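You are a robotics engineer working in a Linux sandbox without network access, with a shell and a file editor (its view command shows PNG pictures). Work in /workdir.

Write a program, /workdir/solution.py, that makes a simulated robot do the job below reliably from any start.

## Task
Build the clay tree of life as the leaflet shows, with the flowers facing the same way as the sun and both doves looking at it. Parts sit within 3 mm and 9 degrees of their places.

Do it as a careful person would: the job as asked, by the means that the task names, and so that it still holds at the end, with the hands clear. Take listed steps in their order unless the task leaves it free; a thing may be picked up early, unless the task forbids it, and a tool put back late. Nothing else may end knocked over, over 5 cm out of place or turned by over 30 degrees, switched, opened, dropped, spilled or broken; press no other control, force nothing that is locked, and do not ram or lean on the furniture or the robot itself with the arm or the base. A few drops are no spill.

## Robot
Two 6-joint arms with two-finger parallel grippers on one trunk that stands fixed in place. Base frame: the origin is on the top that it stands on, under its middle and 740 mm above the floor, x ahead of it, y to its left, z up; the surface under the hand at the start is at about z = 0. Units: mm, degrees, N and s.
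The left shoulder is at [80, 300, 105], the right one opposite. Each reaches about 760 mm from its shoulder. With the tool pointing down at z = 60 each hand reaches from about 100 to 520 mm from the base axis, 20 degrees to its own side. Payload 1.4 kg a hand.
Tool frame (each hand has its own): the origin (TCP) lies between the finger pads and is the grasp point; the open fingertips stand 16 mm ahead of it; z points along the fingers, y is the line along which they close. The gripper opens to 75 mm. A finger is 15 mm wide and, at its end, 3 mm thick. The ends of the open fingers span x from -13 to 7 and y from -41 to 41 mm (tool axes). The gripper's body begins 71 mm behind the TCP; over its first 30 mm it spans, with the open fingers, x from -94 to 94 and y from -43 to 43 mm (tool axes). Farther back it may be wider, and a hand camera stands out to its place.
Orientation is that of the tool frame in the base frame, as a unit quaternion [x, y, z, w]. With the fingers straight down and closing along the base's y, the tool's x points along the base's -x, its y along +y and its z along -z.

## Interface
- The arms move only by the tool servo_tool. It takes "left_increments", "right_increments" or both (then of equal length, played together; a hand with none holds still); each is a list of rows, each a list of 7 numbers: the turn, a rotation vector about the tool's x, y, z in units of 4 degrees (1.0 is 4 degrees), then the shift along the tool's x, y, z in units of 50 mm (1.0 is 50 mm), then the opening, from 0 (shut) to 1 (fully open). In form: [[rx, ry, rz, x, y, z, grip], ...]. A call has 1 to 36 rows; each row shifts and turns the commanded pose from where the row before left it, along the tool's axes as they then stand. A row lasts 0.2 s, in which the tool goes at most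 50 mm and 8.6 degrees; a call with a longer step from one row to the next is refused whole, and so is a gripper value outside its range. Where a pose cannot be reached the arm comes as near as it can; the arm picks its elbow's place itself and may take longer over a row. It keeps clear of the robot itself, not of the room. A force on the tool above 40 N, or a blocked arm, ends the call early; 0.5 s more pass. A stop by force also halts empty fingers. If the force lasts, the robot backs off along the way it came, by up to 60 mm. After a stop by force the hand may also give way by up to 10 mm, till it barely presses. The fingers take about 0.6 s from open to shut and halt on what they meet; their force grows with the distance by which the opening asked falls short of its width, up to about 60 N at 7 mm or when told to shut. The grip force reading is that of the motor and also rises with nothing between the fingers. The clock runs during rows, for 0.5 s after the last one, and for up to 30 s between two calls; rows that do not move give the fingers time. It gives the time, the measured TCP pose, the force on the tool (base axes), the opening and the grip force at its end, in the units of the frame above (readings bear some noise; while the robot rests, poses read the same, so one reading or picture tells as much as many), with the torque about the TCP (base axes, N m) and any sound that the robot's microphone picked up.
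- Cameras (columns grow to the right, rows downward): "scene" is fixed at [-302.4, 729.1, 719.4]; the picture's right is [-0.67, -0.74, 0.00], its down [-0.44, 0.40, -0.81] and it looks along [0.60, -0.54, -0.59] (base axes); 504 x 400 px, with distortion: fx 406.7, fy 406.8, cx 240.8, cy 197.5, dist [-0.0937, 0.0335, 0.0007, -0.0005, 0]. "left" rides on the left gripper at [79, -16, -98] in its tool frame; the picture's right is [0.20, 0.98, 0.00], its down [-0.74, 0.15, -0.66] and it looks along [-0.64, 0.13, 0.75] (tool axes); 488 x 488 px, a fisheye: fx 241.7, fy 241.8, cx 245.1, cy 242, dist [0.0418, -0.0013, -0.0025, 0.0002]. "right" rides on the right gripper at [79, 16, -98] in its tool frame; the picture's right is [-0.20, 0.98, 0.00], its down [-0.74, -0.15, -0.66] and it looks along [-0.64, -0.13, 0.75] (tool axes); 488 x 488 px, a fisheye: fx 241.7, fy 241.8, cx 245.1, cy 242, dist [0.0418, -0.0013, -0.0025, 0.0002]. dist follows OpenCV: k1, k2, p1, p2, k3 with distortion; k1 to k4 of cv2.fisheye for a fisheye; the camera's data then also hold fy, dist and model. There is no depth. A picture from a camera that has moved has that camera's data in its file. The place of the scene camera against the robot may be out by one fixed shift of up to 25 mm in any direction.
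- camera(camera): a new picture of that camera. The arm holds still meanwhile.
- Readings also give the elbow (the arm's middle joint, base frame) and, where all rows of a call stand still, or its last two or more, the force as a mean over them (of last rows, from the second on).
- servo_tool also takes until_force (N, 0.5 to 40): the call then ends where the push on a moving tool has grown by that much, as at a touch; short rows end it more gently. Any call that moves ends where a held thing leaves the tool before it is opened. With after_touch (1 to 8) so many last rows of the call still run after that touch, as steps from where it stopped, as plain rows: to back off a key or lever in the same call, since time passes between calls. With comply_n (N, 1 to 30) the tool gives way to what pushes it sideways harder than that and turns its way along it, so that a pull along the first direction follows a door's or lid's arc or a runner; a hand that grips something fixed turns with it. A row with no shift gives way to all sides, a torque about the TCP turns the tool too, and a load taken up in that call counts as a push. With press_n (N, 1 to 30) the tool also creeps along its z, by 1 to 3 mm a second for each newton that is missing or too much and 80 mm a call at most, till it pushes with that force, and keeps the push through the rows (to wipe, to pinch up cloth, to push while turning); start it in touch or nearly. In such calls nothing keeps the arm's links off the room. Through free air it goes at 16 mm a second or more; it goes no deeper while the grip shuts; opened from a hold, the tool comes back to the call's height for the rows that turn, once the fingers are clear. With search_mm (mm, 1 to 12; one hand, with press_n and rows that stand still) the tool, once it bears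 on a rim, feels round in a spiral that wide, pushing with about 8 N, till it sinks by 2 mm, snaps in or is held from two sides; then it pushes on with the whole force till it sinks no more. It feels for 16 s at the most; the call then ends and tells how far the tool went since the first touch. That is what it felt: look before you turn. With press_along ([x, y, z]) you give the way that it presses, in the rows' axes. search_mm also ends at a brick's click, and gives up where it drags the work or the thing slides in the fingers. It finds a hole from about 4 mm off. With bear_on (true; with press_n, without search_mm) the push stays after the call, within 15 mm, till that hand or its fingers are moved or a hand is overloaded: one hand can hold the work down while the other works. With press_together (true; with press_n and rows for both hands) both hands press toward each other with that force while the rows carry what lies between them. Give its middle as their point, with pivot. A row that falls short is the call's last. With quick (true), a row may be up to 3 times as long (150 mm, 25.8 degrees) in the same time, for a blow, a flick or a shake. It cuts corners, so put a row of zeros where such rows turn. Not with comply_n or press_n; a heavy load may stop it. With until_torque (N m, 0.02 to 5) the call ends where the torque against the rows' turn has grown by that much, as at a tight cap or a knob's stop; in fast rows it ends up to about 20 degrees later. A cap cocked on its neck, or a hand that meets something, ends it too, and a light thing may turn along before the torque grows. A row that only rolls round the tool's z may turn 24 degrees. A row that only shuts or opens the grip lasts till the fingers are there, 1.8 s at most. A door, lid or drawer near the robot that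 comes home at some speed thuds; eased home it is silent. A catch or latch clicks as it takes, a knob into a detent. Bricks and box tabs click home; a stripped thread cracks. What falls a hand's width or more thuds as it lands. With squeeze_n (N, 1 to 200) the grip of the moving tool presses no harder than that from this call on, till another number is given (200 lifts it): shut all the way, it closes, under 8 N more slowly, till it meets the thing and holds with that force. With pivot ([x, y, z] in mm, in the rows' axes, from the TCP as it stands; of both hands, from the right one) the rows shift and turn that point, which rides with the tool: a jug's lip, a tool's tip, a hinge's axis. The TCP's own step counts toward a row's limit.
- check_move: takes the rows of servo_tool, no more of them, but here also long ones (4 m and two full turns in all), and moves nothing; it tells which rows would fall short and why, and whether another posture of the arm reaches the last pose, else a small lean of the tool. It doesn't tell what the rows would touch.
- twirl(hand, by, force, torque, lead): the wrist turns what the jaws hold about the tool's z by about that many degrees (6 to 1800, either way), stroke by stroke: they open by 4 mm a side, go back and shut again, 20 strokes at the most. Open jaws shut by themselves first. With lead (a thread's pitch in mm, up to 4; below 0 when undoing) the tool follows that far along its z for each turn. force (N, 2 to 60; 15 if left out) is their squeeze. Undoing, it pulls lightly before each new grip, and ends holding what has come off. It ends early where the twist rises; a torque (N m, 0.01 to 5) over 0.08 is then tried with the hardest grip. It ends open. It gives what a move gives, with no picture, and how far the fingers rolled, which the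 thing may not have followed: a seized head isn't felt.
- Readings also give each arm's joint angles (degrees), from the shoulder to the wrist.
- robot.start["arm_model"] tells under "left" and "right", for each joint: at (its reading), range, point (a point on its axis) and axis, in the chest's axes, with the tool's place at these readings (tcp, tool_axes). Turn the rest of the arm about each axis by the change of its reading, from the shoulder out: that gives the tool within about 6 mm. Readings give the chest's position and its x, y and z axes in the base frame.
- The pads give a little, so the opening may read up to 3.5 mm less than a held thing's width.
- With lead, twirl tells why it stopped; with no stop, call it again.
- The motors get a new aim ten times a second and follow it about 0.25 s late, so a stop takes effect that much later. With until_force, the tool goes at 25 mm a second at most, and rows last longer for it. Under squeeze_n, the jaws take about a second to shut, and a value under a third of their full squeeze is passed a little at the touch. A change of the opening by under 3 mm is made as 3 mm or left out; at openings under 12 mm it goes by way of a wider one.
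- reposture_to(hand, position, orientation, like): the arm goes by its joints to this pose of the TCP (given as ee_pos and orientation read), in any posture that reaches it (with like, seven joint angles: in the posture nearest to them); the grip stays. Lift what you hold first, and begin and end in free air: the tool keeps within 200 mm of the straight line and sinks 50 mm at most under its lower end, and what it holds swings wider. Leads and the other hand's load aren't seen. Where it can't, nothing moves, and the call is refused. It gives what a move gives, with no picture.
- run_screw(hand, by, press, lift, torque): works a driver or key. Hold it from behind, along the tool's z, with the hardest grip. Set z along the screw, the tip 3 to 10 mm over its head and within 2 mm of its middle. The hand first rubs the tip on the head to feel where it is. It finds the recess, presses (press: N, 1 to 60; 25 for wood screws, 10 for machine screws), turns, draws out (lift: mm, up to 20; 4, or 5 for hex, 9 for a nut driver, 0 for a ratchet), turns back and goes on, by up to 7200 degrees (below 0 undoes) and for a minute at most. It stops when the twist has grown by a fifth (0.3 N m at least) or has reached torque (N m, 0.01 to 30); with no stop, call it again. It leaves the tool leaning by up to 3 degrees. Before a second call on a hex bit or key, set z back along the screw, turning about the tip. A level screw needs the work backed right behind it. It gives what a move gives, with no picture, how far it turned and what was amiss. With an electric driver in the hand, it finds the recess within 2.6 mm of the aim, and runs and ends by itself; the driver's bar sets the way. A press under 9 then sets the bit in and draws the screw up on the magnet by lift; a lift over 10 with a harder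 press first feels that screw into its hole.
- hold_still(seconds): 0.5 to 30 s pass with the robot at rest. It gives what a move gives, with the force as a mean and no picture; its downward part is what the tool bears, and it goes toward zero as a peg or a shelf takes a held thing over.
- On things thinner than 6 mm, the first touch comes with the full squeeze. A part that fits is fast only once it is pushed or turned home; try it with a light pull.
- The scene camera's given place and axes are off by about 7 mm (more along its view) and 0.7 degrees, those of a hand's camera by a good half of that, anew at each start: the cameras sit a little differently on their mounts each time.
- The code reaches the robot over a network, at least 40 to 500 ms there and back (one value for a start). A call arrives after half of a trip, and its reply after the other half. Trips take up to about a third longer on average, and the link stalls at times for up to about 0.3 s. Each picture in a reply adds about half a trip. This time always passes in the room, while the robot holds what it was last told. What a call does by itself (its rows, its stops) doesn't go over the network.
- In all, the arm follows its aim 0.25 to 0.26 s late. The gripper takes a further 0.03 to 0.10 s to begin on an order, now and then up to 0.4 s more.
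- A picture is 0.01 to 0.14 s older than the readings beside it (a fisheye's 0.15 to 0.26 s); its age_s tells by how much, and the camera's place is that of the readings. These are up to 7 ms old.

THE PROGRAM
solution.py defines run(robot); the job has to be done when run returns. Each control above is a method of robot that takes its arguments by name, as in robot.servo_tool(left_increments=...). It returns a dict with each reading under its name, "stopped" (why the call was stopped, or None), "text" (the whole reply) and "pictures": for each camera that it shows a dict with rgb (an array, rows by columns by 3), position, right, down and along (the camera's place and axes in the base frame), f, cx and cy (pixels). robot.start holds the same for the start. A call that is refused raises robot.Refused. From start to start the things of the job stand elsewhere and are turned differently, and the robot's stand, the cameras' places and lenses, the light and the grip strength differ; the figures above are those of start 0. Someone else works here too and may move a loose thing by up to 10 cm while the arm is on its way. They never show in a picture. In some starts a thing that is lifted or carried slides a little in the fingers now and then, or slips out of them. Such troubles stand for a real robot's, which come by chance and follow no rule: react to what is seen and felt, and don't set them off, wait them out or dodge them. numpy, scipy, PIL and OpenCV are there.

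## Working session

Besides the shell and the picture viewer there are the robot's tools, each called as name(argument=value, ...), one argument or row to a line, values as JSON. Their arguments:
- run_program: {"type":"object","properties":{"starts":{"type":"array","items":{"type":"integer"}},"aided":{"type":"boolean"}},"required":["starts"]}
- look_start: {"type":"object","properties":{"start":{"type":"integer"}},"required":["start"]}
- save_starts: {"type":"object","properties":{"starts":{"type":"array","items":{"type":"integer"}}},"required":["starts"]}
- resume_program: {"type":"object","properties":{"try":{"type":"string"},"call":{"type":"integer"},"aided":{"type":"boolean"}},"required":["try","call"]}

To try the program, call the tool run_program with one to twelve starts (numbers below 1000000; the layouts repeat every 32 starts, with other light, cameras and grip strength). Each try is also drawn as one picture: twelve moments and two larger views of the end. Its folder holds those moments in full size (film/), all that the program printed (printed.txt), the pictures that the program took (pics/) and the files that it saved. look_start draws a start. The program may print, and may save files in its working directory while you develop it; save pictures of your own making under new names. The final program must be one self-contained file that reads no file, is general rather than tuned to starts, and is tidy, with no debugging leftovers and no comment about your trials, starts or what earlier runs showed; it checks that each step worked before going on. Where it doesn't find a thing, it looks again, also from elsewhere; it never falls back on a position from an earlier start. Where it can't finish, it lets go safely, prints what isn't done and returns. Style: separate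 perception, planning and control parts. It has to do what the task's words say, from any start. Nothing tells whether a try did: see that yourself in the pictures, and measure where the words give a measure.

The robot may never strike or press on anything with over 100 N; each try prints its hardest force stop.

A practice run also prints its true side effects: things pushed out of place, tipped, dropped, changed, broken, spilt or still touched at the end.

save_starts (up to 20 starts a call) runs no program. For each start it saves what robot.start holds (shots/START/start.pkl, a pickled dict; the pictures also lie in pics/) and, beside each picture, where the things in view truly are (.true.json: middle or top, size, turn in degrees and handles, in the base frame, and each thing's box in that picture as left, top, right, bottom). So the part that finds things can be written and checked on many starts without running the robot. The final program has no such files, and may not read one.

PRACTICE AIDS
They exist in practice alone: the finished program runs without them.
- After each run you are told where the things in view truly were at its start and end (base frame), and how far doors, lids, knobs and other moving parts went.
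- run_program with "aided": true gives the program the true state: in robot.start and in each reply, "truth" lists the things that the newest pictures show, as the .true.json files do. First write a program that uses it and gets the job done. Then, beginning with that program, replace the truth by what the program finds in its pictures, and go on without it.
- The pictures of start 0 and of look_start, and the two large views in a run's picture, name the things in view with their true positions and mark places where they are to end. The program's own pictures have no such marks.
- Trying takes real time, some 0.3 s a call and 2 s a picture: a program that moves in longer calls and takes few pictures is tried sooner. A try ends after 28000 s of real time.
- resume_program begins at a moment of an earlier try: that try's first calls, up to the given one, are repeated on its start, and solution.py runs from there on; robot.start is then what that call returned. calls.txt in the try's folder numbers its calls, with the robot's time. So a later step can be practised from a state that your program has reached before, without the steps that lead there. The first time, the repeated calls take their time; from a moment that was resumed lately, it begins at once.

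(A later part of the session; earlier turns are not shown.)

```bash
cd /workdir; wc -l src/*.py; cat build.sh; cat tmp/hooks.py; cat src/a_base.py src/b_shapes.py
```

```text
   212 src/a_base.py
   199 src/b_shapes.py
   348 src/c_see.py
   535 src/d_belief.py
   338 src/e_plan.py
   564 src/f_control.py
  2196 total
#!/bin/bash
# build.sh [STEPS|final|None] [RUN CALL]
cd /workdir
cat src/*.py > solution.py
if [ "$1" != final ]; then echo "STEPS = ${1:-None}; DROP = ${DROP:-None}" >> solution.py
python - "$2" "$3" >> solution.py <<'P'
import sys,pickle,zlib,base64
r,c=sys.argv[1:]
if r:
    print('RESUME =',repr(base64.b64encode(zlib.compress(pickle.dumps((pickle.load(open(f'runs/{r}/start.pkl','rb')),pickle.load(open(f'runs/{r}/state_{c}.pkl','rb')),int(c)))))))
else: print('RESUME = None')
P
cat tmp/hooks.py >> solution.py; fi
python -m py_compile solution.py && wc -l solution.py


# ---- development hooks ----
import pickle, time, traceback, os
np.set_printoptions(precision=1, suppress=True, linewidth=200)
_LOG = open('log.txt', 'w', buffering=1)
_N = {'look': 0, 'call': 0, 'time': 0, 'place': None, 'b': None}
def say(*a, loud=False):
    print(_N['call'], *a, file=_LOG)
    if loud: print(*a)
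def _v(a, d=1): return ','.join(f'{x:.{d}f}' for x in a)
def _short(n): return ''.join(w[:2] for w in n.split())
def _overlay(eyes, sc=2):
    names, d = eyes.draw(eyes.belief); p = eyes.picture
    im = cv2.resize((255*(p.rgb[:, :, ::-1]/255)**0.8).astype(np.uint8), None, fx=sc, fy=sc, interpolation=cv2.INTER_CUBIC)
    for i, n in enumerate(names):
        c = d.contour(i, 2.5)
        for q in p.pixels(transform(d.local[i], c.points)): cv2.circle(im, tuple(np.int32(((q+.5)*sc-.5)*16)), 10, (0, 255, 0) if n in eyes.fits else (255, 0, 255), -1, cv2.LINE_AA, 4)
    return im[::-1, ::-1]
class _Robot:
    def __init__(s, r): s.r = r; s.start = r.start
    def __getattr__(s, k):
        f = getattr(s.r, k)
        if k == 'Refused': return f
        def g(*a, **kw):
            if k == 'servo_tool' and _N.get('drop') is not None:
                key = next(x for x in kw if x.endswith('increments')); rows = kw[key]
                if _N['drop'] < len(rows):
                    n = _N.pop('drop'); w = min(1, (_N['b'].arms[key[:-11]].width+14)/75)
                    out = f(**{key: rows[:n]+[r[:6]+[w] for r in (rows[n:]+[[0]*7]*3)[:3]]}); _N['call'] += 1
                    say('NOTE dropped at', out[key[:-10]+'ee_pos'], 'thud' in out['text'], loud=True)
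                    s.r.hold_still(seconds=2); out = f(**{key: [[0]*7]*6}); _N['call'] += 2
                    return dict(out, stopped='dropped')
                _N['drop'] -= len(rows)
            out = f(*a, **kw); _N['call'] += 1; _N['time'] = out.get('time', _N['time']); _N['reply'] = out
            if out.get('stopped') or 'out of reach' in out['text'] or 'thud' in out['text'] or 'sound' in out['text']:
                say('REPLY', out.get('stopped'), [l for l in out['text'].split('\n') if not l.startswith(('left_', 'right_', 'time', 'chest'))])
            return out
        return g
def _state(b):
    if b is None: return None
    return dict(belief={k: v for k, v in vars(b.belief).items() if k not in ('arms', 'kind', '_frames')}, kind={n: k.name for n, k in b.belief.kind.items()},
                imprints={n: vars(i) for n, i in _N['eyes'].imprints.items() if b.belief.parent[n] in b.arms}, eyes={k: v for k, v in vars(_N['eyes']).items() if k not in ('belief', 'picture', 'fits', 'imprints')}, planner={k: v for k, v in vars(b.planner).items() if k != 'belief'},
                arms={s: a.opening for s, a in b.arms.items()})
def _wrap(cls, name, before=None, after=None):
    f = getattr(cls, name)
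    def g(self, *a, **k):
        if before: before(self, *a, **k)
        try: out = f(self, *a, **k)
        except Trouble as t:
            if not getattr(t, 'said', 0): say('TROUBLE in', name, t, loud=True); t.said = 1
            raise
        if after: after(self, out, *a, **k)
        return out
    setattr(cls, name, g)
def _pre_absorb(e, side, data, width, focus=()):
    _N['eyes'] = e; _N['look'] += 1; os.makedirs('looks', exist_ok=True)
    pickle.dump((_state(_N['b']), side, data, width, focus), open(f"looks/{_N['look']:03d}.pkl", 'wb')); _N['t0'] = time.process_time()
def _post_absorb(e, out, side, data, width, focus=()):
    say('look', _N['look'], side[0], *(['absent', out] if out else []), ' '.join(f"{_short(n)}:{100*f.edges:.0f}/{100*f.paint:.0f}" for n, f in e.fits.items() if not focus or n in focus or (_N['place'] and e.belief.kind.get(n) is KINDS.get(_N['place'].holder))), _rel(side), _truth(e, focus))
    cv2.imwrite(f"looks/{_N['look']:03d}.jpg", _overlay(e))
def _truth(e, focus):
    things = (_N.get('reply') or {}).get('truth'); b = e.belief; out = []
    if isinstance(things, dict): things = things.get('things')
    if not things or not focus or not _N['place']: return ''
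    for n in (focus[0], b.only(_N['place'].holder)):
        if n in b.kind:
            pts = b.kind[n].loose.points; c = transform(b.pose(n), (pts.min(0)+pts.max(0))/2)
            t = min(things, key=lambda t: np.linalg.norm(t.get('centre', [1e4]*3)-c)+50*(b.kind[n].name.split()[-1] not in t['name']))
            out.append(f"T[{_short(n)} {_v(t['centre']-c)} tilt {t['tilt']}/{lean(b.pose(n)):.1f} yaw {wrap(t['yaw']-heading(b.pose(n)), 90):.1f}]")
    return ' '.join(out)
def _rel(side):
    if _N['b'] is None: return ''
    b, place = _N['b'].belief, _N['place']; n = b.held_by(side)
    if not n or place is None: return ''
    k = b.kind[n]; r = inverse(b.pose(b.only(place.holder)) @ place.local) @ b.pose(n); tip = transform(r, (0, 0, k.tip)) - (0, 0, k.tip + place.depth)
    if np.linalg.norm(tip[:2]) > 40: return f'inhand {_v(b.local[n][:3, 3])}'
    return f'tip {_v(tip)} lean {_v(np.degrees(r[:2, 2]))} yaw {wrap(heading(r), 90):.1f} inhand {_v(b.local[n][:3, 3])} sd {b.tip_doubt(n):.1f}'
def _post_play(arm, out, poses, *a, **k):
    r = _N['reply']; s = arm.side
    say('  ', s[0], *([] if 'tip' in _rel(s) and len(poses) == 1 else [len(poses), _v(arm.belief.pose(s)[:3, 3])]), 'lag', _v(arm.command[:3, 3]-arm.reading[:3, 3]), 'F', _v(r[s+'_ft_force'], 0), 'w', arm.width, _rel(s).split('inhand')[0])
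def _post_choose(p, plan, *a, **k):
    if plan: h = plan.hold; say('PLAN', plan.name, plan.side, np.round(plan.grip.point), 'yaw %.0f pitch %.0f' % (np.degrees(np.arctan2(-h[0, 1], h[1, 1])), np.degrees(np.arcsin(-h[2, 0]))), 'spin', plan.spin, 'score %.2f' % plan.score)
def _pre_fill(b, place):
    _N['place'] = place; say('FILL', place.kind, place.local[:3, 3], 'time', _N['time'])
    pickle.dump((_state(b), _N['steps'].index(place.local.tobytes()+place.kind.encode())), open(f"state_{_N['call']}.pkl", 'wb'))
def _post_survey(b, out):
    for n in b.belief.kind: say(n, b.belief.pose(n)[:3, 3], round(heading(b.belief.pose(n))), b.eyes.votes[n], *['on'] * (b.belief.parent[n] is not None))
def _post_release(c, out, place, spin, left):
    t = twist_between(place.local, c.belief.local[c.name]); say('PLACED', c.name, t[:3], np.degrees(t[3:]), 'holder', np.degrees(rotvec(c.belief.local[c.belief.only(place.holder)])), '' if out else 'BAD', loud=not out)
_wrap(Eyes, 'absorb', _pre_absorb, _post_absorb)
_wrap(Eyes, 'find', None, lambda e, out, name, *a: out and say('found', name, e.belief.pose(name)[:3, 3], round(heading(e.belief.pose(name))), '%.2f %.2f' % e.fits[name][3:]))
_wrap(Eyes, '_commit', lambda e, trial, seen, jolted: jolted and say('NOTE jolt', _N.get('cmp'), *[n+' '+_v(twist_between(e.belief.local[n], trial.local[n])*[1, 1, 1, 57, 57, 57]) for n in jolted]))
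_wrap(Belief, 'forget', lambda b, name: say('forget', name))
_wrap(Arm, 'play', None, _post_play)
_wrap(Planner, 'choose', None, _post_choose)
_wrap(Builder, 'fill', _pre_fill)
_wrap(Imprint, 'compare', None, lambda s, out, p, d: _N.update(cmp=f'{out[0]} {out[1]:.2f}'))
_wrap(Belief, 'touch', lambda b, n, *a: say('NOTE touch', _rel(b.parent[n])), lambda b, out, n, *a: say('touched', _rel(b.parent[n])))
_wrap(Scout, 'survey', lambda s: say('survey'), _post_survey)
_wrap(Scout, 'inspect', lambda s, a: say('inspect'), lambda s, out, a: say('inspected', {_short(n): s.eyes.votes[n] for n in s.belief.kind}))
_wrap(Carrier, 'release', lambda *a: say('release'), _post_release)
_wrap(Carrier, 'push_home', lambda *a: say('push_home'), lambda c, out, place, path: say('LEFT %.1f' % out, 'origin', _v(c.sight_line(place)[0])))
_wrap(Carrier, 'put_back', lambda c, place: (say('NOTE put_back', loud=True), _N.update(keep=_N['place'], place=place)), lambda *a: _N.update(place=_N['keep']))
for _m in ('pick', 'plug', 'thread', 'line_up', 'lower', 'dip', 'feel_rim', 'find_again', 'approach', 'watch'): _wrap(Carrier, _m, lambda *a, _m=_m, **k: _m != 'watch' and say(_m))
def _arm_drop(c, place, *a):
    done = _N.setdefault('dropped', set()); key = place.local.tobytes()
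    if DROP and key not in done and place.holder:
        done.add(key); _N['drop'] = DROP if type(DROP) is int else int(np.random.default_rng().integers(*DROP))
_wrap(Carrier, 'approach', _arm_drop)
_wrap(Scout, 'seek', lambda *a: say('NOTE seek'))
_wrap(Arm, 'travel'); _wrap(Arm, 'reach')
def run(robot):
    t0 = time.time(); rb = _Robot(robot); steps = STEPS
    _N['look'] = 0; _N['steps'] = [p.local.tobytes()+p.kind.encode() for p in leaflet()]
    if RESUME:
        import base64, zlib
        first, (state, step), _N['call'] = pickle.loads(zlib.decompress(base64.b64decode(RESUME)))
        now = rb.start; rb.start = first
    b = _N['b'] = Builder(rb)
    pickle.dump(rb.start, open('start.pkl', 'wb'))
    if RESUME:
        vars(b.belief).update(state['belief']); b.belief.kind = {n: KINDS[k] for n, k in state['kind'].items()}; b.belief._frames = {}
        vars(b.scout.eyes).update(state['eyes']); vars(b.planner).update(state['planner'])
        for s, a in b.arms.items(): a.opening = state['arms'][s]; a.reading = a.command = b.belief.readings[s]; a.width = now.get(s+'_grip_width', a.opening)
        b.scout.survey = lambda: delattr(b.scout, 'survey'); steps = steps or range(step, len(_N['steps']))
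    if steps is not None:
        all_steps = leaflet(); globals()['leaflet'] = lambda: [all_steps[k] for k in steps]
    try: b.build()
    except Exception: say(traceback.format_exc()); print(traceback.format_exc().splitlines()[-1])
    print('calls', _N['call'], 'looks', _N['look'], 'real %.0f' % (time.time()-t0), 'cpu %.0f' % time.process_time())
"""Builds the clay tree of life with two arms.

Parts of the program:
  geometry    poses and the shapes of the parts and of the gripper
  perception  fits those shapes to the pictures of the hand cameras
  planning    arm kinematics, clearances, grips, viewpoints and paths
  control     arm motion, picking, inserting and the leaflet's steps

Poses are 4 x 4 matrices in mm. A part's own frame has z up, its origin under
its hub or collar, and its faces toward x and -x.
"""
import copy
from collections import namedtuple
from contextlib import suppress
from functools import lru_cache, partial
from itertools import product, takewhile

import cv2
import numpy as np
from scipy.optimize import least_squares
from scipy.spatial import cKDTree
from scipy.spatial.transform import Rotation


# ======================================================================
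# Geometry
# ======================================================================

def rotation(vector):
    return cv2.Rodrigues(np.asarray(vector, float))[0]


def rotvec(matrix):
    return Rotation.from_matrix(matrix[:3, :3]).as_rotvec()


def pose(position=(0, 0, 0), axes=None):
    out = np.eye(4)
    out[:3, 3] = position
    if axes is not None:
        out[:3, :3] = axes
    return out


def shift(x=0.0, y=0.0, z=0.0):
    return pose((x, y, z))


def turn(x=0.0, y=0.0, z=0.0):
    """A turn given as a rotation vector in degrees."""
    return pose(axes=rotation(np.radians([x, y, z])))


def inverse(a):
    return pose(-a[:3, :3].T @ a[:3, 3], a[:3, :3].T)


def transform(a, points):
    return np.asarray(points) @ a[:3, :3].T + a[:3, 3]


def nudge(a, twist):
    """Shifts (mm) and turns (radians) a pose along its own axes."""
    return a @ pose(twist[:3], rotation(twist[3:]))


def twist_between(a, b):
    step = inverse(a) @ b
    return np.r_[step[:3, 3], rotvec(step)]


def gap_between(a, b):
    """Distance in mm and angle in degrees between two poses."""
    twist = twist_between(a, b)
    return np.linalg.norm(twist[:3]), np.degrees(np.linalg.norm(twist[3:]))


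def blend(a, b, share):
    return nudge(a, share * twist_between(a, b))


def adjoint(a):
    """Carries a twist from a frame to the one in which that frame's pose is given."""
    out = np.kron(np.eye(2), a[:3, :3])
    out[:3, 3:] = np.cross(a[:3, 3], a[:3, :3].T).T
    return out


def spread(mm, degrees):
    """The covariance of a twist, from its deviations along and about the axes."""
    return np.diag(np.r_[np.broadcast_to(mm, 3), np.radians(np.broadcast_to(degrees, 3))] ** 2)


def heading(a):
    return np.degrees(np.arctan2(a[1, 0] - a[0, 1], a[0, 0] + a[1, 1]))


def lean(a):
    return np.degrees(np.arccos(np.clip(a[2, 2], -1, 1)))


def wrap(angle, period=360.0):
    return (angle + period / 2) % period - period / 2


def unit(vector):
    vector = np.asarray(vector, float)
    return vector / (np.linalg.norm(vector, axis=-1, keepdims=True) + 1e-12)


def tool_down(yaw=0.0, pitch=0.0, roll=0.0):
    """Fingers down; pitch swings them away from the camera, roll to its left."""
    return turn(z=yaw) @ turn(x=roll) @ turn(y=-pitch) @ np.diag([-1.0, 1, -1, 1])


(WOOD, GREY, BLUE, GREEN, TEAL, PURPLE, ORANGE, YELLOW, PINK, RED, WHITE, WAX,
 CREAM, STEEL, HOLE, VAGUE) = range(16)


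class Mesh:
    """Closed skins of quads, each skin stretched over a stack of rings."""

    def __init__(self, skins):
        points, quads, paint, edges, sides = [], [], [], [], []
        first_point = first_quad = 0
        for rings, colours in skins:
            rings = np.array(rings, float)
            count, size = rings.shape[:2]
            node = first_point + np.arange(count * size).reshape(count, size)
            face = first_quad + np.arange((count - 1) * size).reshape(count - 1, size)
            after = np.roll(node, -1, 1)
            corners = np.stack([node[:-1], after[:-1], after[1:], node[1:]], -1).reshape(-1, 4)
            flat = rings.reshape(-1, 3)
            local = flat[corners - first_point] - flat.mean(0)
            outward = np.cross(local[:, 2] - local[:, 0], local[:, 3] - local[:, 1])
            if np.sum(outward * local.mean(1)) < 0:
                corners = corners[:, ::-1]
            points.append(flat)
            quads.append(corners)
            paint.append(np.repeat(np.broadcast_to(colours, count - 1), size))
            edges += [np.c_[node[:-1].ravel(), node[1:].ravel()],
                      np.c_[node[1:-1].ravel(), after[1:-1].ravel()]]
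            sides += [np.c_[face.ravel(), np.roll(face, 1, 1).ravel()],
                      np.c_[face[:-1].ravel(), face[1:].ravel()]]
            first_point += count * size
            first_quad += (count - 1) * size
        self.points, self.quads = np.vstack(points), np.vstack(quads)
        self.paint = np.concatenate(paint)
        self.edges, self.sides = np.vstack(edges), np.vstack(sides)
        corners = self.points[self.quads]
        normals = np.cross(corners[:, 2] - corners[:, 0], corners[:, 3] - corners[:, 1])
        self.areas = np.linalg.norm(normals, axis=1) / 2
        self.normals, self.middles = unit(normals), corners.mean(1)
        one, two = self.sides.T
        self.marked = ((self.paint[one] != self.paint[two])
                       | (np.sum(self.normals[one] * self.normals[two], 1) < 0.5))

    def sample(self, count, weights):
        """Random surface points and the quads that they lie on."""
        rng = np.random.default_rng(0)
        quads = rng.choice(len(self.quads), count, p=weights / weights.sum())
        a, b, c, d = self.points[self.quads[quads]].transpose(1, 0, 2)
        u, v = rng.random((2, count, 1))
        return (a + u * (b - a)) * (1 - v) + (d + u * (c - d)) * v, quads

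    def cloud(self, spacing):
        """Points spread evenly over the surface."""
        points = np.vstack([self.points, self.sample(int(6 * self.areas.sum() / spacing ** 2), self.areas)[0]])
        return points[np.unique(np.round(points / spacing), axis=0, return_index=True)[1]]


def lathe(profile, colours, at=np.eye(4), size=24):
    """A skin about z from (radius, z) rings; a negative radius is a square's half width."""
    angle = np.linspace(0, 2 * np.pi, size, endpoint=False) + np.pi / 4
    circle = np.c_[np.cos(angle), np.sin(angle)]
    square = circle / np.abs(circle).max(1, keepdims=True)
    rings = [np.c_[circle * r if r >= 0 else square * -r, np.full(size, z)] for r, z in profile]
    return transform(at, rings), colours


def slab(outline, thickness, colour, bevel=0.8):
    """A bevelled skin with a star-shaped (y, z) outline."""
    outline = np.asarray(outline, float)
    middle = outline.mean(0)
    inset = outline - bevel * unit(outline - middle)
    half = thickness / 2
    layers = [(-half, outline * 0 + middle), (-half, inset), (bevel - half, outline),
              (half - bevel, outline), (half, inset), (half, outline * 0 + middle)]
    return [np.c_[np.full(len(ring), x), ring] for x, ring in layers], colour


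def branch(path, radius, colour, at):
    """A round skin along a path of (y, z) points."""
    path = np.c_[np.zeros(len(path)), path]
    across = np.cross(unit(np.gradient(path, axis=0)), [1.0, 0, 0])
    angle = np.linspace(0, 2 * np.pi, 12, endpoint=False)[:, None]
    rings = [p + radius * (np.cos(angle) * [1, 0, 0] + np.sin(angle) * a)
             for p, a in zip(path, across)]
    return transform(at, [rings[0] * 0 + path[0], *rings, rings[0] * 0 + path[-1]]), colour


def rosette(petals, reach, petal_radius, height, phase, size):
    """The outline of a ring of round petals."""
    angle = np.linspace(0, 2 * np.pi, size, endpoint=False)
    off = wrap(angle, 2 * np.pi / petals)
    radius = reach * np.cos(off) + np.sqrt(np.maximum(petal_radius ** 2 - (reach * np.sin(off)) ** 2, 0))
    angle = angle + np.radians(phase)
    return np.c_[radius * np.sin(angle), height + radius * np.cos(angle)]


def spot(radius, colour, at):
    return lathe([(0, -0.4), (radius, -0.4), (radius, 0.15), (0, 0.15)], colour, at, 16)


FOOT_TOP, POST_TOP, HUB, BEAD, SUN, SLAB, PEG = 34.2, 170.0, 26.0, 32.0, 52.2, 10.8, 13.7
SOCKET_TOP, SOCKET_SEAT, CUP_TOP, CUP_FLOOR, BOUGH_BOARD, FIGURE_BOARD = 32.3, 32.9, 48.0, 33.3, 9.0, 22.0
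LONG_ARM, SHORT_ARM, CUP_ARM, TEAL_ARM, CROWN_ARM = 80.1, 62.1, 123.2, (31.1, 52.1), 54.2


def socket(x, y):
    return lathe([(0, 11.2), (7.3, 11.2), (9.4, 14), (9.4, SOCKET_TOP), (-3.3, SOCKET_TOP), (-3.3, 17), (0, 17)],
                 [YELLOW] * 4 + [HOLE] * 2, shift(x, y))


def hub(colour):
    return lathe([(-5.3, 0), (17.8, 0), (17.8, HUB), (-5.3, HUB), (-5.3, 0)], [colour] * 3 + [HOLE], size=32)


def twig(x, y, colour):
    reach = np.hypot(x, y)
    path = [(15, 6.5), (reach / 2, 6.5), (reach - 10, 6.5), (reach - 3.5, 5.5), (reach, 15)]
    return branch(path, 6.2, colour, turn(z=np.degrees(np.arctan2(-x, y))))


def faces(radius, colour, thickness, height):
    return [spot(radius, colour, shift(k * thickness / 2, 0, height) @ turn(y=k * 90)) for k in (1, -1)]


def foot_skins():
    dots = [spot(7.8, (WHITE, YELLOW, PINK)[k % 3], turn(z=-15 - 30 * k) @ shift(60.95, 0, 19.6) @ turn(y=28.6))
            for k in range(12)]
    shaft = [(-5.0, z) for z in np.linspace(FOOT_TOP - 0.5, POST_TOP - 1.5, 10)]
    return [lathe([(0, 0), (72, 0), (72, 13.5), (49.3, 25.9), (18, FOOT_TOP), (0, FOOT_TOP)], BLUE, size=48),
            lathe([(0, FOOT_TOP - 0.5), *shaft, (-3.9, POST_TOP), (0, POST_TOP)], STEEL, size=4), *dots]


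def green_skins():
    skins = [hub(GREEN)]
    path = [(y, 6.4) for y in (15, 35, 55, 75, 95, 108)] + [(120.5, 12.5), (123.2, 17.8), (123.2, 33)]
    cup = [(0, 31.5), (7, 31.5), (12, 32), (12, CUP_TOP), (7.5, CUP_TOP), (7.5, CUP_FLOOR), (0, CUP_FLOOR)]
    for k in (1, -1):
        skins += [socket(0, k * LONG_ARM), socket(k * SHORT_ARM, 0), twig(k * SHORT_ARM, 0, GREEN),
                  lathe(cup, PINK, shift(0, k * CUP_ARM)), branch(path, 6.2, GREEN, turn(z=90 - 90 * k))]
    return skins


def teal_skins():
    ends = [(a * TEAL_ARM[0], b * TEAL_ARM[1]) for a in (1, -1) for b in (1, -1)]
    return [hub(TEAL)] + [socket(*end) for end in ends] + [twig(*end, TEAL) for end in ends]


def crown_skins():
    cap = lathe([(0, 24), (-5.3, 24), (-5.3, 0), (18, 0), (18, HUB), (0, HUB)], [HOLE] * 2 + [PURPLE] * 3, size=32)
    sun = [slab(rosette(12, 21.15, 3.9, SUN, 0, 72), SLAB, YELLOW), *faces(12.8, ORANGE, SLAB, SUN)]
    ends = (CROWN_ARM, -CROWN_ARM)
    return [cap] + sun + [socket(0, y) for y in ends] + [twig(0, y, PURPLE) for y in ends]


def bead_skins():
    return [lathe([(7.8, 0), (16.1, 0), (19.3, 6), (19.7, 16), (19.3, 26), (16.1, BEAD), (7.8, BEAD), (7.8, 0)],
                  [ORANGE] * 6 + [HOLE], size=32)]


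def collar():
    return lathe([(0, 0), (7.5, 0), (7.5, 2.9), (5.2, 6.8), (0, 6.8)], GREEN)


def flower_skins(colour):
    return [collar(), slab(rosette(8, 9.7, 5.95, 20.9, 0, 64), SLAB, colour),
            *faces(6.35, WHITE, SLAB + 0.8, 20.9), *faces(3.2, ORANGE, SLAB + 2, 20.9)]


def apple_skins():
    return [collar(), lathe([(0, 7.6), (9.25, 7.6), (12, 10.3), (14.5, 18.1), (13.55, 26), (8.9, 31.3), (0, 30.3)], RED)]


def dove_skins():
    angle = np.linspace(0, 2 * np.pi, 16, endpoint=False)
    body = [(-9.6, 6.4), (-13.6, 12.1), (-14.7, 22.6), (0.9, 22), (11.6, 21.8), (10.9, 9.4), (8.4, 6.7)]
    return [collar(), slab(body, SLAB, WHITE),
            slab(np.c_[6.6 * np.cos(angle) - 11.1, 6.6 * np.sin(angle) + 26.9], SLAB, WHITE),
            slab([(7, 21.2), (18, 33.5), (24.2, 24.2), (12.5, 13.8)], 8.2, BLUE),
            slab([(-17.3, 30), (-24, 26.9), (-18.7, 25.7)], 5, ORANGE, 0.2)]


def candle_skins(lowest, chamfer):
    shaft = [(7, z) for z in np.linspace(lowest + chamfer, 67.9, 6)]
    return [lathe([(0, lowest), (7 - chamfer, lowest), *shaft, (0, 73.3)], [WAX] * 7 + [CREAM])]


def peg():
    return lathe([(0, -PEG), (-2, -PEG), (-3, 1 - PEG), (-3, 0.5), (0, 0.5)], STEEL, size=4)


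def block(x, y, z, colour):
    ring = np.array([(x[0], y[0]), (x[1], y[0]), (x[1], y[1]), (x[0], y[1])], float)
    middle = ring * 0 + ring.mean(0)
    layers = [(middle, z[0]), (ring, z[0]), (ring, z[1]), (middle, z[1])]
    return [np.c_[flat, np.full(4, height)] for flat, height in layers], colour


def finger_skins(width):
    """Both fingers in the tool's frame; only their lower halves are matched to pictures."""
    skins = []
    for k in (1, -1):
        rings = [np.array([(7, k * (width / 2 + inner), z), (7, k * (width / 2 + outer), z),
                           (back, k * (width / 2 + inner + 2), z), (back, k * (width / 2 + inner), z)])
                 for z, back, outer, inner in ((16.1, -5.3, 2.8, -0.3), (-10, -26.3, 7.4, 0), (-30, -47.8, 15.4, 2.2),
                                               (-46, -75, 23, 2), (-60, -88, 24, 2))]
        fine = [a + (b - a) * share for a, b in zip(rings, rings[1:]) for share in (0.5, 1)]
        ends = [ring * 0 + ring.mean(0) for ring in (rings[0], rings[-1])]
        skins.append(([ends[0], rings[0], *fine, ends[1]], [GREY] * 6 + [VAGUE] * 4))
    return skins


def palm_skins(width):
    reach = max(48, width / 2 + 24)
    return [block((-92, 6), (-reach, reach), (-84, -56), VAGUE),
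            lathe([(0, -84), (30, -84), (30, -200), (0, -200)], VAGUE, shift(-44))]


def lens_skins(mount):
    """The hand camera and its stalk in the tool's frame."""
    cube = block((-12, 12), (-12, 12), (-24, 0), VAGUE)
    root, end = np.array([-15.0, 0, -118]), transform(mount, [0, 0, -12])
    along = unit(end - root)
    aside = unit(np.cross(along, [0, 0, 1.0]))
    stalk = lathe([(0, 0), (5, 0), (5, np.linalg.norm(end - root)), (0, np.linalg.norm(end - root))], VAGUE,
                  pose(root, np.c_[aside, np.cross(along, aside), along]), 8)
    return [(transform(mount, cube[0]), VAGUE), stalk]


Grip = namedtuple('Grip', 'point width contact yaws pitches reach best', defaults=[25])
Key = namedtuple('Key', 'paint height radius edges', defaults=[0.6])
Fall = namedtuple('Fall', 'angle grips')


class Kind:
    """A kind of part.

    key       the patch of paint by which it is spotted, and the share of its edges that must match
    rest      the height of its origin where it is laid out
    period    the turn about z that leaves it as it was; 0 if it is round
    stem      how far its peg or end sinks into its place
    fall      the turn about y by which it topples, and the grips by which it is stood up again
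    """

    def __init__(self, name, skins, key, rest, period, grips, stem=0.0, loose=None, fall=None):
        self.name, self.key, self.rest, self.period = name, key, rest, period
        self.grips, self.stem, self.fall = grips, stem, fall
        self.standing, self.loose = Mesh(skins), Mesh(loose or skins)
        self.tip = self.loose.points[:, 2].min()
        self.cloud, self.sparse = self.loose.cloud(3.0), self.loose.cloud(7.0)
        self.middle = (self.standing.points.min(0) + self.standing.points.max(0)) / 2
        self.radius = np.linalg.norm(self.standing.points - self.middle, axis=1).max()
        self.girth = np.median(np.ptp(self.standing.points, axis=0))


def figure(name, skins, key, period, grip):
    return Kind(name, skins, key, FIGURE_BOARD, period, [grip], PEG, skins + [peg()])


def all_kinds():
    around, across = range(-180, 180, 15), (90, -90)
    steep, slanted, level = range(-30, 30, 5), range(10, 55, 5), range(-125, 130, 5)

    def by_socket(x, y, pitches=slanted):
        yaw = np.degrees(np.arctan2(y, x))
        return Grip((x, y, 27), 18.8, 'line', (yaw - 90, yaw + 90), pitches, 8)

    flowers = [figure(name + ' flower', flower_skins(paint), Key(paint, 24, 9), 180,
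                      Grip((0, 0, 23), SLAB, 'flat', across, slanted, 5))
               for name, paint in (('pink', PINK), ('yellow', YELLOW), ('blue', BLUE))]
    kinds = flowers + [
        figure('apple', apple_skins(), Key(RED, 20, 12), 90, Grip((0, 0, 19), 29, 'point', around, slanted, 6)),
        figure('dove', dove_skins(), Key(WHITE, 20, 8), 360, Grip((0, -1, 19), SLAB, 'flat', across, slanted, 7)),
        Kind('candle', candle_skins(17, 0.1), Key(CREAM, 70, 6, 0.77), 5.0, 0, [Grip((0, 0, 56), 14, 'line', around, slanted, 5)],
             CUP_TOP - CUP_FLOOR, loose=candle_skins(0, 2.2)),
        Kind('foot', foot_skins(), Key(BLUE, 26, 45), 0.0, 90, []),
        Kind('green bough', green_skins(), Key(GREEN, 18, 16), BOUGH_BOARD, 180,
             [by_socket(k * SHORT_ARM, 0) for k in (1, -1)]),
        Kind('teal bough', teal_skins(), Key(TEAL, 18, 16), BOUGH_BOARD, 180,
             [by_socket(a * TEAL_ARM[0], b * TEAL_ARM[1]) for a in (1, -1) for b in (1, -1)]),
        Kind('bead', bead_skins(), Key(ORANGE, 20, 17), BOUGH_BOARD, 0,
             [Grip((0, 0, 20), 39.4, 'point', around, steep, 9, 0)],
             fall=Fall(90, [Grip((0, 0, BEAD / 2), 39.4, 'point', (0, 180), level, 9)])),
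        Kind('crown', crown_skins(), Key(PURPLE, 16, 14), BOUGH_BOARD, 180,
             [Grip((0, 0, SUN + 4), SLAB, 'flat', across, slanted, 4),
              Grip((0, 0, SUN), 50, 'line', (0, 180), slanted, 6)],
             fall=Fall(103, [by_socket(0, k * CROWN_ARM, level) for k in (1, -1)]))]
    return {kind.name: kind for kind in kinds}


KINDS = all_kinds()
SUPPLY = {'foot': 1, 'green bough': 1, 'teal bough': 1, 'crown': 1, 'bead': 2, 'pink flower': 2, 'yellow flower': 2,
          'blue flower': 2, 'apple': 2, 'dove': 2, 'candle': 2}


@lru_cache(None)
def hand_mesh(width):
    return Mesh(finger_skins(width) + palm_skins(width))
```

```bash
cd /workdir; cat src/c_see.py
```

```text
# ======================================================================
# Perception
# ======================================================================

PAINTS = {
    WOOD: (170, 135, 105), GREY: (55, 52, 54), BLUE: (48, 72, 148), GREEN: (42, 88, 54),
    TEAL: (38, 98, 112), PURPLE: (66, 43, 96), ORANGE: (150, 78, 42), YELLOW: (165, 132, 42),
    PINK: (148, 49, 86), RED: (137, 40, 41), WHITE: (160, 154, 156), WAX: (148, 130, 107),
    CREAM: (200, 195, 182), STEEL: (69, 58, 49), HOLE: (40, 30, 18), VAGUE: (100, 100, 100)}
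GAMMA = 2.2


def tone(rgb):
    """Log brightness and two log colour differences."""
    r, g, b = np.moveaxis(np.log(np.asarray(rgb, np.float32) + 14), -1, 0)
    return np.stack([(r + g + b) / 3, (r - g) * 0.707, (r + g - 2 * b) * 0.408], -1)


TONES = tone([PAINTS[k] for k in range(len(PAINTS))])


def likeness(seen, paint):
    """How well tones match a paint, from 0 to 1; shade and gloss count little."""
    want = TONES[paint]
    depth = np.linalg.norm(want[..., 1:], axis=-1)
    hue = want[..., 1:] / (depth[..., None] + 1e-6)
    off = seen - want
    along = off[..., 1] * hue[..., 0] + off[..., 2] * hue[..., 1]
    across = off[..., 2] * hue[..., 0] - off[..., 1] * hue[..., 1]
    misfit = ((off[..., 0] / 0.55) ** 2 + (along / (0.1 + 0.2 * depth)) ** 2
              + (across / (0.09 + 0.07 * depth)) ** 2)
    hole = np.maximum(off[..., 0], 0) ** 2 / 0.2
    return np.exp(-0.5 * np.where(np.asarray(paint) == HOLE, hole, misfit))


def camera_pose(data):
    axes = np.array([data['right'], data['down'], data['along']], float).T
    return pose(data['position'], Rotation.from_matrix(axes).as_matrix())


class Picture:
    """One fisheye picture; `pose` is the best guess at the camera's place."""

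    def __init__(self, data, cast):
        self.cast = cast
        self.rgb = np.asarray(data['rgb'])[..., :3]
        self.height, self.width = self.rgb.shape[:2]
        self.focal = np.array([data['f'], data['fy']])
        self.centre = np.array([data['cx'], data['cy']])
        self.dist = np.array(data['dist'], float)
        self.pose = camera_pose(data)
        self.linear = cv2.GaussianBlur((self.rgb.astype(np.float32) / 255) ** GAMMA, (0, 0), 0.6)
        self.tones = tone(255 * self.linear ** (1 / GAMMA)) - cast
        self._maps = {}

    def pixels(self, points):
        """Projects points given in the camera's frame."""
        radius = np.hypot(points[..., 0], points[..., 1]) + 1e-9
        angle, k = np.arctan2(radius, points[..., 2]), self.dist
        s = np.minimum(angle * angle, 2.5)
        bent = angle * (1 + s * (k[0] + s * (k[1] + s * (k[2] + s * k[3]))))
        return self.centre + self.focal * points[..., :2] * (bent / radius)[..., None]

    def project(self, points):
        return self.pixels(transform(inverse(self.pose), points))

    def inside(self, pixels, margin=3):
        x, y = pixels[..., 0], pixels[..., 1]
        within = (x > margin) & (y > margin) & (x < self.width - 1 - margin) & (y < self.height - 1 - margin)
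        return within & (np.linalg.norm((pixels - self.centre) / self.focal, axis=-1) < 1.13 - margin / 240)

    def paint_map(self, paint, blur=0.0):
        if (paint, blur) not in self._maps:
            plain = self.paint_map(paint) if blur else np.sqrt(likeness(self.tones, paint), dtype=np.float32)
            self._maps[paint, blur] = cv2.GaussianBlur(plain, (0, 0), blur) if blur else plain
        return self._maps[paint, blur]

    def look_up(self, image, pixels):
        x = np.clip(np.rint(pixels[..., 0]), 0, self.width - 1).astype(int)
        y = np.clip(np.rint(pixels[..., 1]), 0, self.height - 1).astype(int)
        return image[y, x]

    def grain(self):
        """The slopes of the tones, with strong and faint edges made nearly alike."""
        slopes = np.concatenate(np.gradient(cv2.blur(self.tones * (0.6, 1, 1), (2, 2)), axis=(0, 1)), -1)
        return (slopes / (np.linalg.norm(slopes, axis=-1, keepdims=True) + 0.04)).astype(np.float32)


class Imprint:
    """How a held part looked. The camera rides on the hand, so it looks the same until it slides."""
    STEPS = np.array(list(product(range(-12, 13), range(-28, 9))))

    def __init__(self, picture, mask):
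        pixels = np.argwhere(cv2.dilate(mask.astype(np.uint8), np.ones((3, 3))))[:, ::-1]
        self.pixels = pixels[::len(pixels) // 1500 + 1]
        self.grain = picture.look_up(picture.grain(), self.pixels).ravel()

    def compare(self, picture, downward):
        """How far the part has moved in a later picture, in pixels, and how alike it looks there.

        Parts slide down, so a move in another direction needs more proof.
        """
        grain = picture.look_up(picture.grain(), self.pixels + self.STEPS[:, None]).reshape(len(self.STEPS), -1)
        alike = unit(grain) @ unit(self.grain)
        astray = np.linalg.norm(self.STEPS - np.outer(np.maximum(self.STEPS @ downward, 0), downward), axis=1)
        best = np.argmax(alike - 0.06 * self.STEPS.any(1) - 0.06 * np.clip(astray - 1.5, 0, 4))
        return self.STEPS[best], alike[best]


Contour = namedtuple('Contour', 'points normals paint light own')


class Drawing:
    """What a picture should show of some (mesh, pose) items."""

    def __init__(self, picture, items):
        self.picture, self.items = picture, items
        to_camera = inverse(picture.pose)
        self.local, self.facing = [], []
        corners, depths, tags = [], [], []
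        for index, (mesh, at) in enumerate(items):
            local = to_camera @ at
            facing = np.sum(mesh.normals * (inverse(local)[:3, 3] - mesh.middles), 1) > 0
            points = transform(local, mesh.points)
            pixels, distance = picture.pixels(points), np.linalg.norm(points, axis=1)
            quads = np.flatnonzero(facing & (points[:, 2] > 0.1 * distance)[mesh.quads].all(1))
            light = 0.62 + 0.5 * np.clip(mesh.normals[quads] @ at[2, :3], -0.3, 1)
            for half in ([0, 1, 2], [0, 2, 3]):
                nodes = mesh.quads[quads][:, half]
                corners.append(pixels[nodes])
                depths.append(distance[nodes])
                tags.append(np.c_[np.full(len(quads), index), mesh.paint[quads], light])
            self.local.append(local)
            self.facing.append(facing)
        self.depth, face = self._rasterise(np.vstack(corners), np.vstack(depths))
        tags = np.vstack(tags + [[[-1, WOOD, 1.0]]])
        self.item, self.paint = tags[:, 0].astype(int)[face], tags[:, 1].astype(int)[face]
        self.light = tags[:, 2][face]

    def _rasterise(self, corners, depths):
        width, height = self.picture.width, self.picture.height
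        low = np.maximum(np.ceil(corners.min(1)), 0).astype(int)
        high = np.minimum(np.floor(corners.max(1)), [width - 1, height - 1]).astype(int)
        size = np.maximum(high - low + 1, 0)
        u, v = corners[:, 1] - corners[:, 0], corners[:, 2] - corners[:, 0]
        area = u[:, 0] * v[:, 1] - u[:, 1] * v[:, 0]
        count = size.prod(1) * (np.abs(area) > 1e-6)
        face = np.repeat(np.arange(len(corners)), count)
        y, x = np.divmod(np.arange(len(face)) - (np.cumsum(count) - count)[face], size[face, 0])
        x, y = x + low[face, 0], y + low[face, 1]
        dx, dy = x - corners[face, 0, 0], y - corners[face, 0, 1]
        a = (dx * v[face, 1] - dy * v[face, 0]) / area[face]
        b = (dy * u[face, 0] - dx * u[face, 1]) / area[face]
        hit = (a >= 0) & (b >= 0) & (a + b <= 1)
        face, a, b, cell = face[hit], a[hit], b[hit], (y * width + x)[hit]
        near = 1 / depths[face]
        depth = 1 / (near[:, 0] * (1 - a - b) + near[:, 1] * a + near[:, 2] * b)
        nearest = np.full(width * height, 1e5)
        np.minimum.at(nearest, cell, depth)
        owner = np.full(width * height, -1)
        front = depth <= nearest[cell]
        owner[cell[front]] = face[front]
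        return nearest.reshape(height, width), owner.reshape(height, width)

    def area(self, index):
        rows, columns = np.nonzero((self.item == index) & (self.paint != VAGUE))
        return int(self.picture.inside(np.c_[columns, rows]).sum())

    def patches(self, index, count=240):
        """Seen surface points of an item, in its own frame, with their paints."""
        mesh, picture, local = self.items[index][0], self.picture, self.local[index]
        sight = inverse(local)[:3, 3] - mesh.middles
        slant = np.maximum(np.sum(mesh.normals * unit(sight), 1), 0)
        points, quads = mesh.sample(4 * count, mesh.areas * slant * (mesh.paint != VAGUE) + 1e-9)
        seen = transform(local, points)
        pixels = picture.pixels(seen)
        keep = (picture.inside(pixels) & (picture.look_up(self.item, pixels) == index)
                & (picture.look_up(self.paint, pixels) == mesh.paint[quads])
                & (picture.look_up(self.depth, pixels) > np.linalg.norm(seen, axis=1) - 3))
        return points[keep][:count], mesh.paint[quads[keep]][:count]

    def contour(self, index, spacing=2.0):
        """Seen points on an item's outlines, creases and paint borders."""
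        mesh, picture, local = self.items[index][0], self.picture, self.local[index]
        facing = self.facing[index][mesh.sides]
        chosen = np.flatnonzero((facing[:, 0] != facing[:, 1]) | (facing.all(1) & mesh.marked))
        ends = picture.pixels(transform(local, mesh.points[mesh.edges[chosen]]))
        length = np.linalg.norm(ends[:, 1] - ends[:, 0], axis=1) * picture.inside(ends, -40).all(1)
        total = np.cumsum(length)
        marks = np.arange(spacing / 2, total[-1] if len(total) else 0, spacing)
        which = np.searchsorted(total, marks)
        share = (1 - (total[which] - marks) / length[which])[:, None]
        nodes = mesh.edges[chosen[which]]
        start, end = mesh.points[nodes[:, 0]], mesh.points[nodes[:, 1]]
        points = start + share * (end - start)
        seen = transform(local, points)
        pixels = picture.pixels(seen)
        tangent = unit(picture.pixels(transform(local, points + 0.1 * unit(end - start))) - pixels)
        normals = np.c_[-tangent[:, 1], tangent[:, 0]]
        distance = np.linalg.norm(seen, axis=1)
        flanks = np.stack([pixels - 1.5 * normals, pixels + 1.5 * normals])
        depth, paint = picture.look_up(self.depth, flanks), picture.look_up(self.paint, flanks)
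        light, item = picture.look_up(self.light, flanks), picture.look_up(self.item, flanks)
        own = (item == index) & (np.abs(depth - distance) < 3 + distance / 30)
        keep = (picture.inside(pixels, 5) & own.any(0) & (depth.max(0) > distance - 0.7)
                & ((item == index) | (depth > distance - 3)).all(0) & (paint != VAGUE).all(0)
                & ((paint[0] != paint[1]) | (np.abs(light[0] - light[1]) > 0.25)))
        return Contour(points[keep], normals[keep], paint.T[keep], light.T[keep], own.T[keep])


def match_contour(picture, contour, pixels, reach):
    """Finds each contour point's edge along its normal.

    Gives the offsets in pixels, how sure they are, and how clear an edge was to be expected.
    """
    steps = np.arange(-reach - 2.5, reach + 2.6, 0.5)
    normals = contour.normals[:, None]
    line = pixels[:, None] + steps[None, :, None] * normals
    profile = 0
    for aside in (-0.7, 0.7):
        grid = (line + aside * normals[..., ::-1] * [-1, 1]).astype(np.float32)
        profile = profile + cv2.remap(picture.linear, grid[..., 0], grid[..., 1], cv2.INTER_CUBIC) / 2
    tones = tone(255 * np.maximum(profile, 0) ** (1 / GAMMA)) - picture.cast
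    before, after = tones[:, 1:-9], tones[:, 9:-1]
    paint, own = contour.paint, contour.own
    first, second = paint[:, :1], paint[:, 1:]
    fit = [likeness(before, first), likeness(after, second)]
    swapped = [likeness(after, first), likeness(before, second)]
    score = 1.0
    for side in (0, 1):
        inner = np.sqrt(fit[side]) * (1 - 0.9 * swapped[side] / (swapped[side] + fit[side] + 1e-6) * (first != second))
        score = score * np.where(own[:, side:side + 1], inner, 0.4 + 0.6 * np.sqrt(fit[side]))
    expected = (contour.light[:, 1:] - contour.light[:, :1]) * (after[..., 0] - before[..., 0])
    score = score * np.where(first == second, 0.6 * (expected > 0), 1.0)
    slope = profile[:, 2:] - profile[:, :-2]
    grey = slope.mean(-1, keepdims=True)
    strength = np.linalg.norm(slope - 0.5 * grey, axis=-1)
    level = np.maximum(profile[:, 1:-9] + profile[:, 9:-1], 0).mean(-1) / 2 + 0.003
    scale = 255 / GAMMA * level ** (1 / GAMMA - 1)
    left, peak, right = strength[:, 3:-5] * scale, strength[:, 4:-4] * scale, strength[:, 5:-3] * scale
    offsets = steps[5:-5]
    quality = score * peak / (peak + 6) * ((peak >= left) & (peak > right) & (peak > 2.5))
    best = np.argmax(quality * np.sqrt(peak) * np.exp(-0.5 * (offsets / (0.8 * reach)) ** 2), 1)
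    row = np.arange(len(pixels))
    left, peak, right = left[row, best], peak[row, best], right[row, best]
    fine = np.clip(0.25 * (right - left) / (2 * peak - left - right + 1e-6), -0.3, 0.3)
    quality = quality[row, best]
    blending = np.max(np.transpose(swapped)[len(offsets) // 2] * own, 1)
    clear = (1 - 0.95 * np.minimum(2 * blending, 1)) * np.where(own.all(1), 0.4, 1)
    return offsets[best] + fine, np.minimum(quality / 0.3, 1) * (quality > 0.04), clear


def pixel_slopes(picture, seen, normals):
    """How fast points of the camera's frame move along their normals, per mm."""
    base = picture.pixels(seen)
    return np.stack([np.sum((picture.pixels(seen + 0.01 * axis) - base) * normals, 1) / 0.01
                     for axis in np.eye(3)], 1)


def paint_scores(picture, placings, points, paint, blur):
    """How well each point's paint shows under each placing (n x 4 x 4, into the camera's frame)."""
    pixels = picture.pixels(points @ placings[:, :3, :3].transpose(0, 2, 1) + placings[:, None, :3, 3])
    scores = np.zeros(pixels.shape[:2])
    for colour in np.unique(paint):
        mine = paint == colour
        scores[:, mine] = picture.look_up(picture.paint_map(colour, blur), pixels[:, mine])
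    return np.where(picture.inside(pixels), scores, 0.3)


Fit = namedtuple('Fit', 'local information pull edges paint')


class Sighting:
    """One item of a drawing, to be laid over its likeness in the picture."""

    def __init__(self, drawing, index):
        self.picture, self.drawn = drawing.picture, drawing.local[index]
        self.contour = drawing.contour(index)
        self.points, self.paint = drawing.patches(index)
        self.usable = len(self.contour.points) >= 16 and len(self.points) >= 20

    def slopes(self, local):
        """The contour's pixels, and how they move along their normals with a twist of the item."""
        seen = transform(local, self.contour.points)
        slopes = pixel_slopes(self.picture, seen, self.contour.normals) @ local[:3, :3]
        return self.picture.pixels(seen), np.c_[slopes, np.cross(self.contour.points, slopes)]

    def doubt(self, local, cov):
        """The deviation of the contour in pixels."""
        slopes = self.slopes(local)[1]
        return np.sqrt(np.mean(np.sum(slopes @ cov * slopes, 1)))

    def search(self, local, cov):
        """Lines the paints up, by drawing twists from a narrowing distribution."""
        rng, root = np.random.default_rng(0), np.linalg.cholesky(cov + 1e-12 * np.eye(6))
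        mean, scatter = np.zeros(6), 1.5 * np.eye(6)
        for blur in (4.0, 4.0, 2.0, 2.0, 1.0):
            draws = mean + rng.normal(size=(300, 6)) @ scatter.T
            twists = draws @ root.T
            steps = np.tile(np.eye(4), (len(draws), 1, 1))
            steps[:, :3, 3], steps[:, :3, :3] = twists[:, :3], Rotation.from_rotvec(twists[:, 3:]).as_matrix()
            score = paint_scores(self.picture, local @ steps, self.points[:120], self.paint[:120], blur).mean(1)
            best = draws[np.argsort(0.004 * np.sum(draws ** 2, 1) - score)[:24]]
            mean, scatter = best.mean(0), np.linalg.cholesky(1.3 * np.cov(best.T) + 1e-6 * np.eye(6))
        return nudge(local, root @ mean)

    def refine(self, expected, cov, start, reaches):
        """Lines the edges up. An even swelling of the outline, as blur gives it, is left out of the result."""
        local, own = start, self.contour.own.astype(float)
        for reach in reaches:
            pixels, slopes = self.slopes(local)
            offsets, sure, clear = match_contour(self.picture, self.contour, pixels, reach)
            rows, step = np.c_[slopes, own[:, 0] - own[:, 1]], np.zeros(7)
            back = twist_between(local, expected)
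            for width in (0.5 * reach, 0.25 * reach):
                weights = sure / (1 + ((offsets - rows @ step) / width) ** 2) / 0.6 ** 2
                full, pull = rows.T @ (rows * weights[:, None]), rows.T @ (weights * offsets)
                full[6, 6] += 1 / 0.25 ** 2
                information = full[:6, :6] - np.outer(full[6, :6], full[6, :6]) / full[6, 6]
                swell, pull = pull[6], pull[:6] - full[6, :6] * pull[6] / full[6, 6]
                step[:6] = np.linalg.solve(np.eye(6) + cov @ information, cov @ pull + back)
                step[6] = (swell - full[6, :6] @ step[:6]) / full[6, 6]
            local, pull = nudge(local, step[:6]), pull - information @ step[:6]
        edges = np.sum(clear * (np.abs(offsets - rows @ step) < 0.9) * np.minimum(2 * sure, 1)) / (clear.sum() + 1)
        paint = np.mean(paint_scores(self.picture, local[None], self.points, self.paint, 0.0) > 0.29)
        return Fit(local, information, pull, edges, paint)

    def fit(self, expected, cov):
        doubt = self.doubt(expected, cov)
        if doubt > 2:
            return self.refine(expected, cov, self.search(expected, cov), (5, 4, 3, 2))
        return self.refine(expected, cov, expected, (5, 3, 2) if doubt > 0.8 else (3, 2))

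    def tints(self, local):
        """How far the picture's tones lie from those of the paints."""
        seen = self.picture.look_up(self.picture.tones, self.picture.pixels(transform(local, self.points)))
        keep = (likeness(seen, self.paint) > 0.02) & ~np.isin(self.paint, (HOLE, GREY, STEEL))
        return (seen - TONES[self.paint])[keep]


def merit(fit):
    return fit.edges + fit.paint


def convincing(fit):
    return fit.edges > 0.35 and fit.paint > 0.55
```

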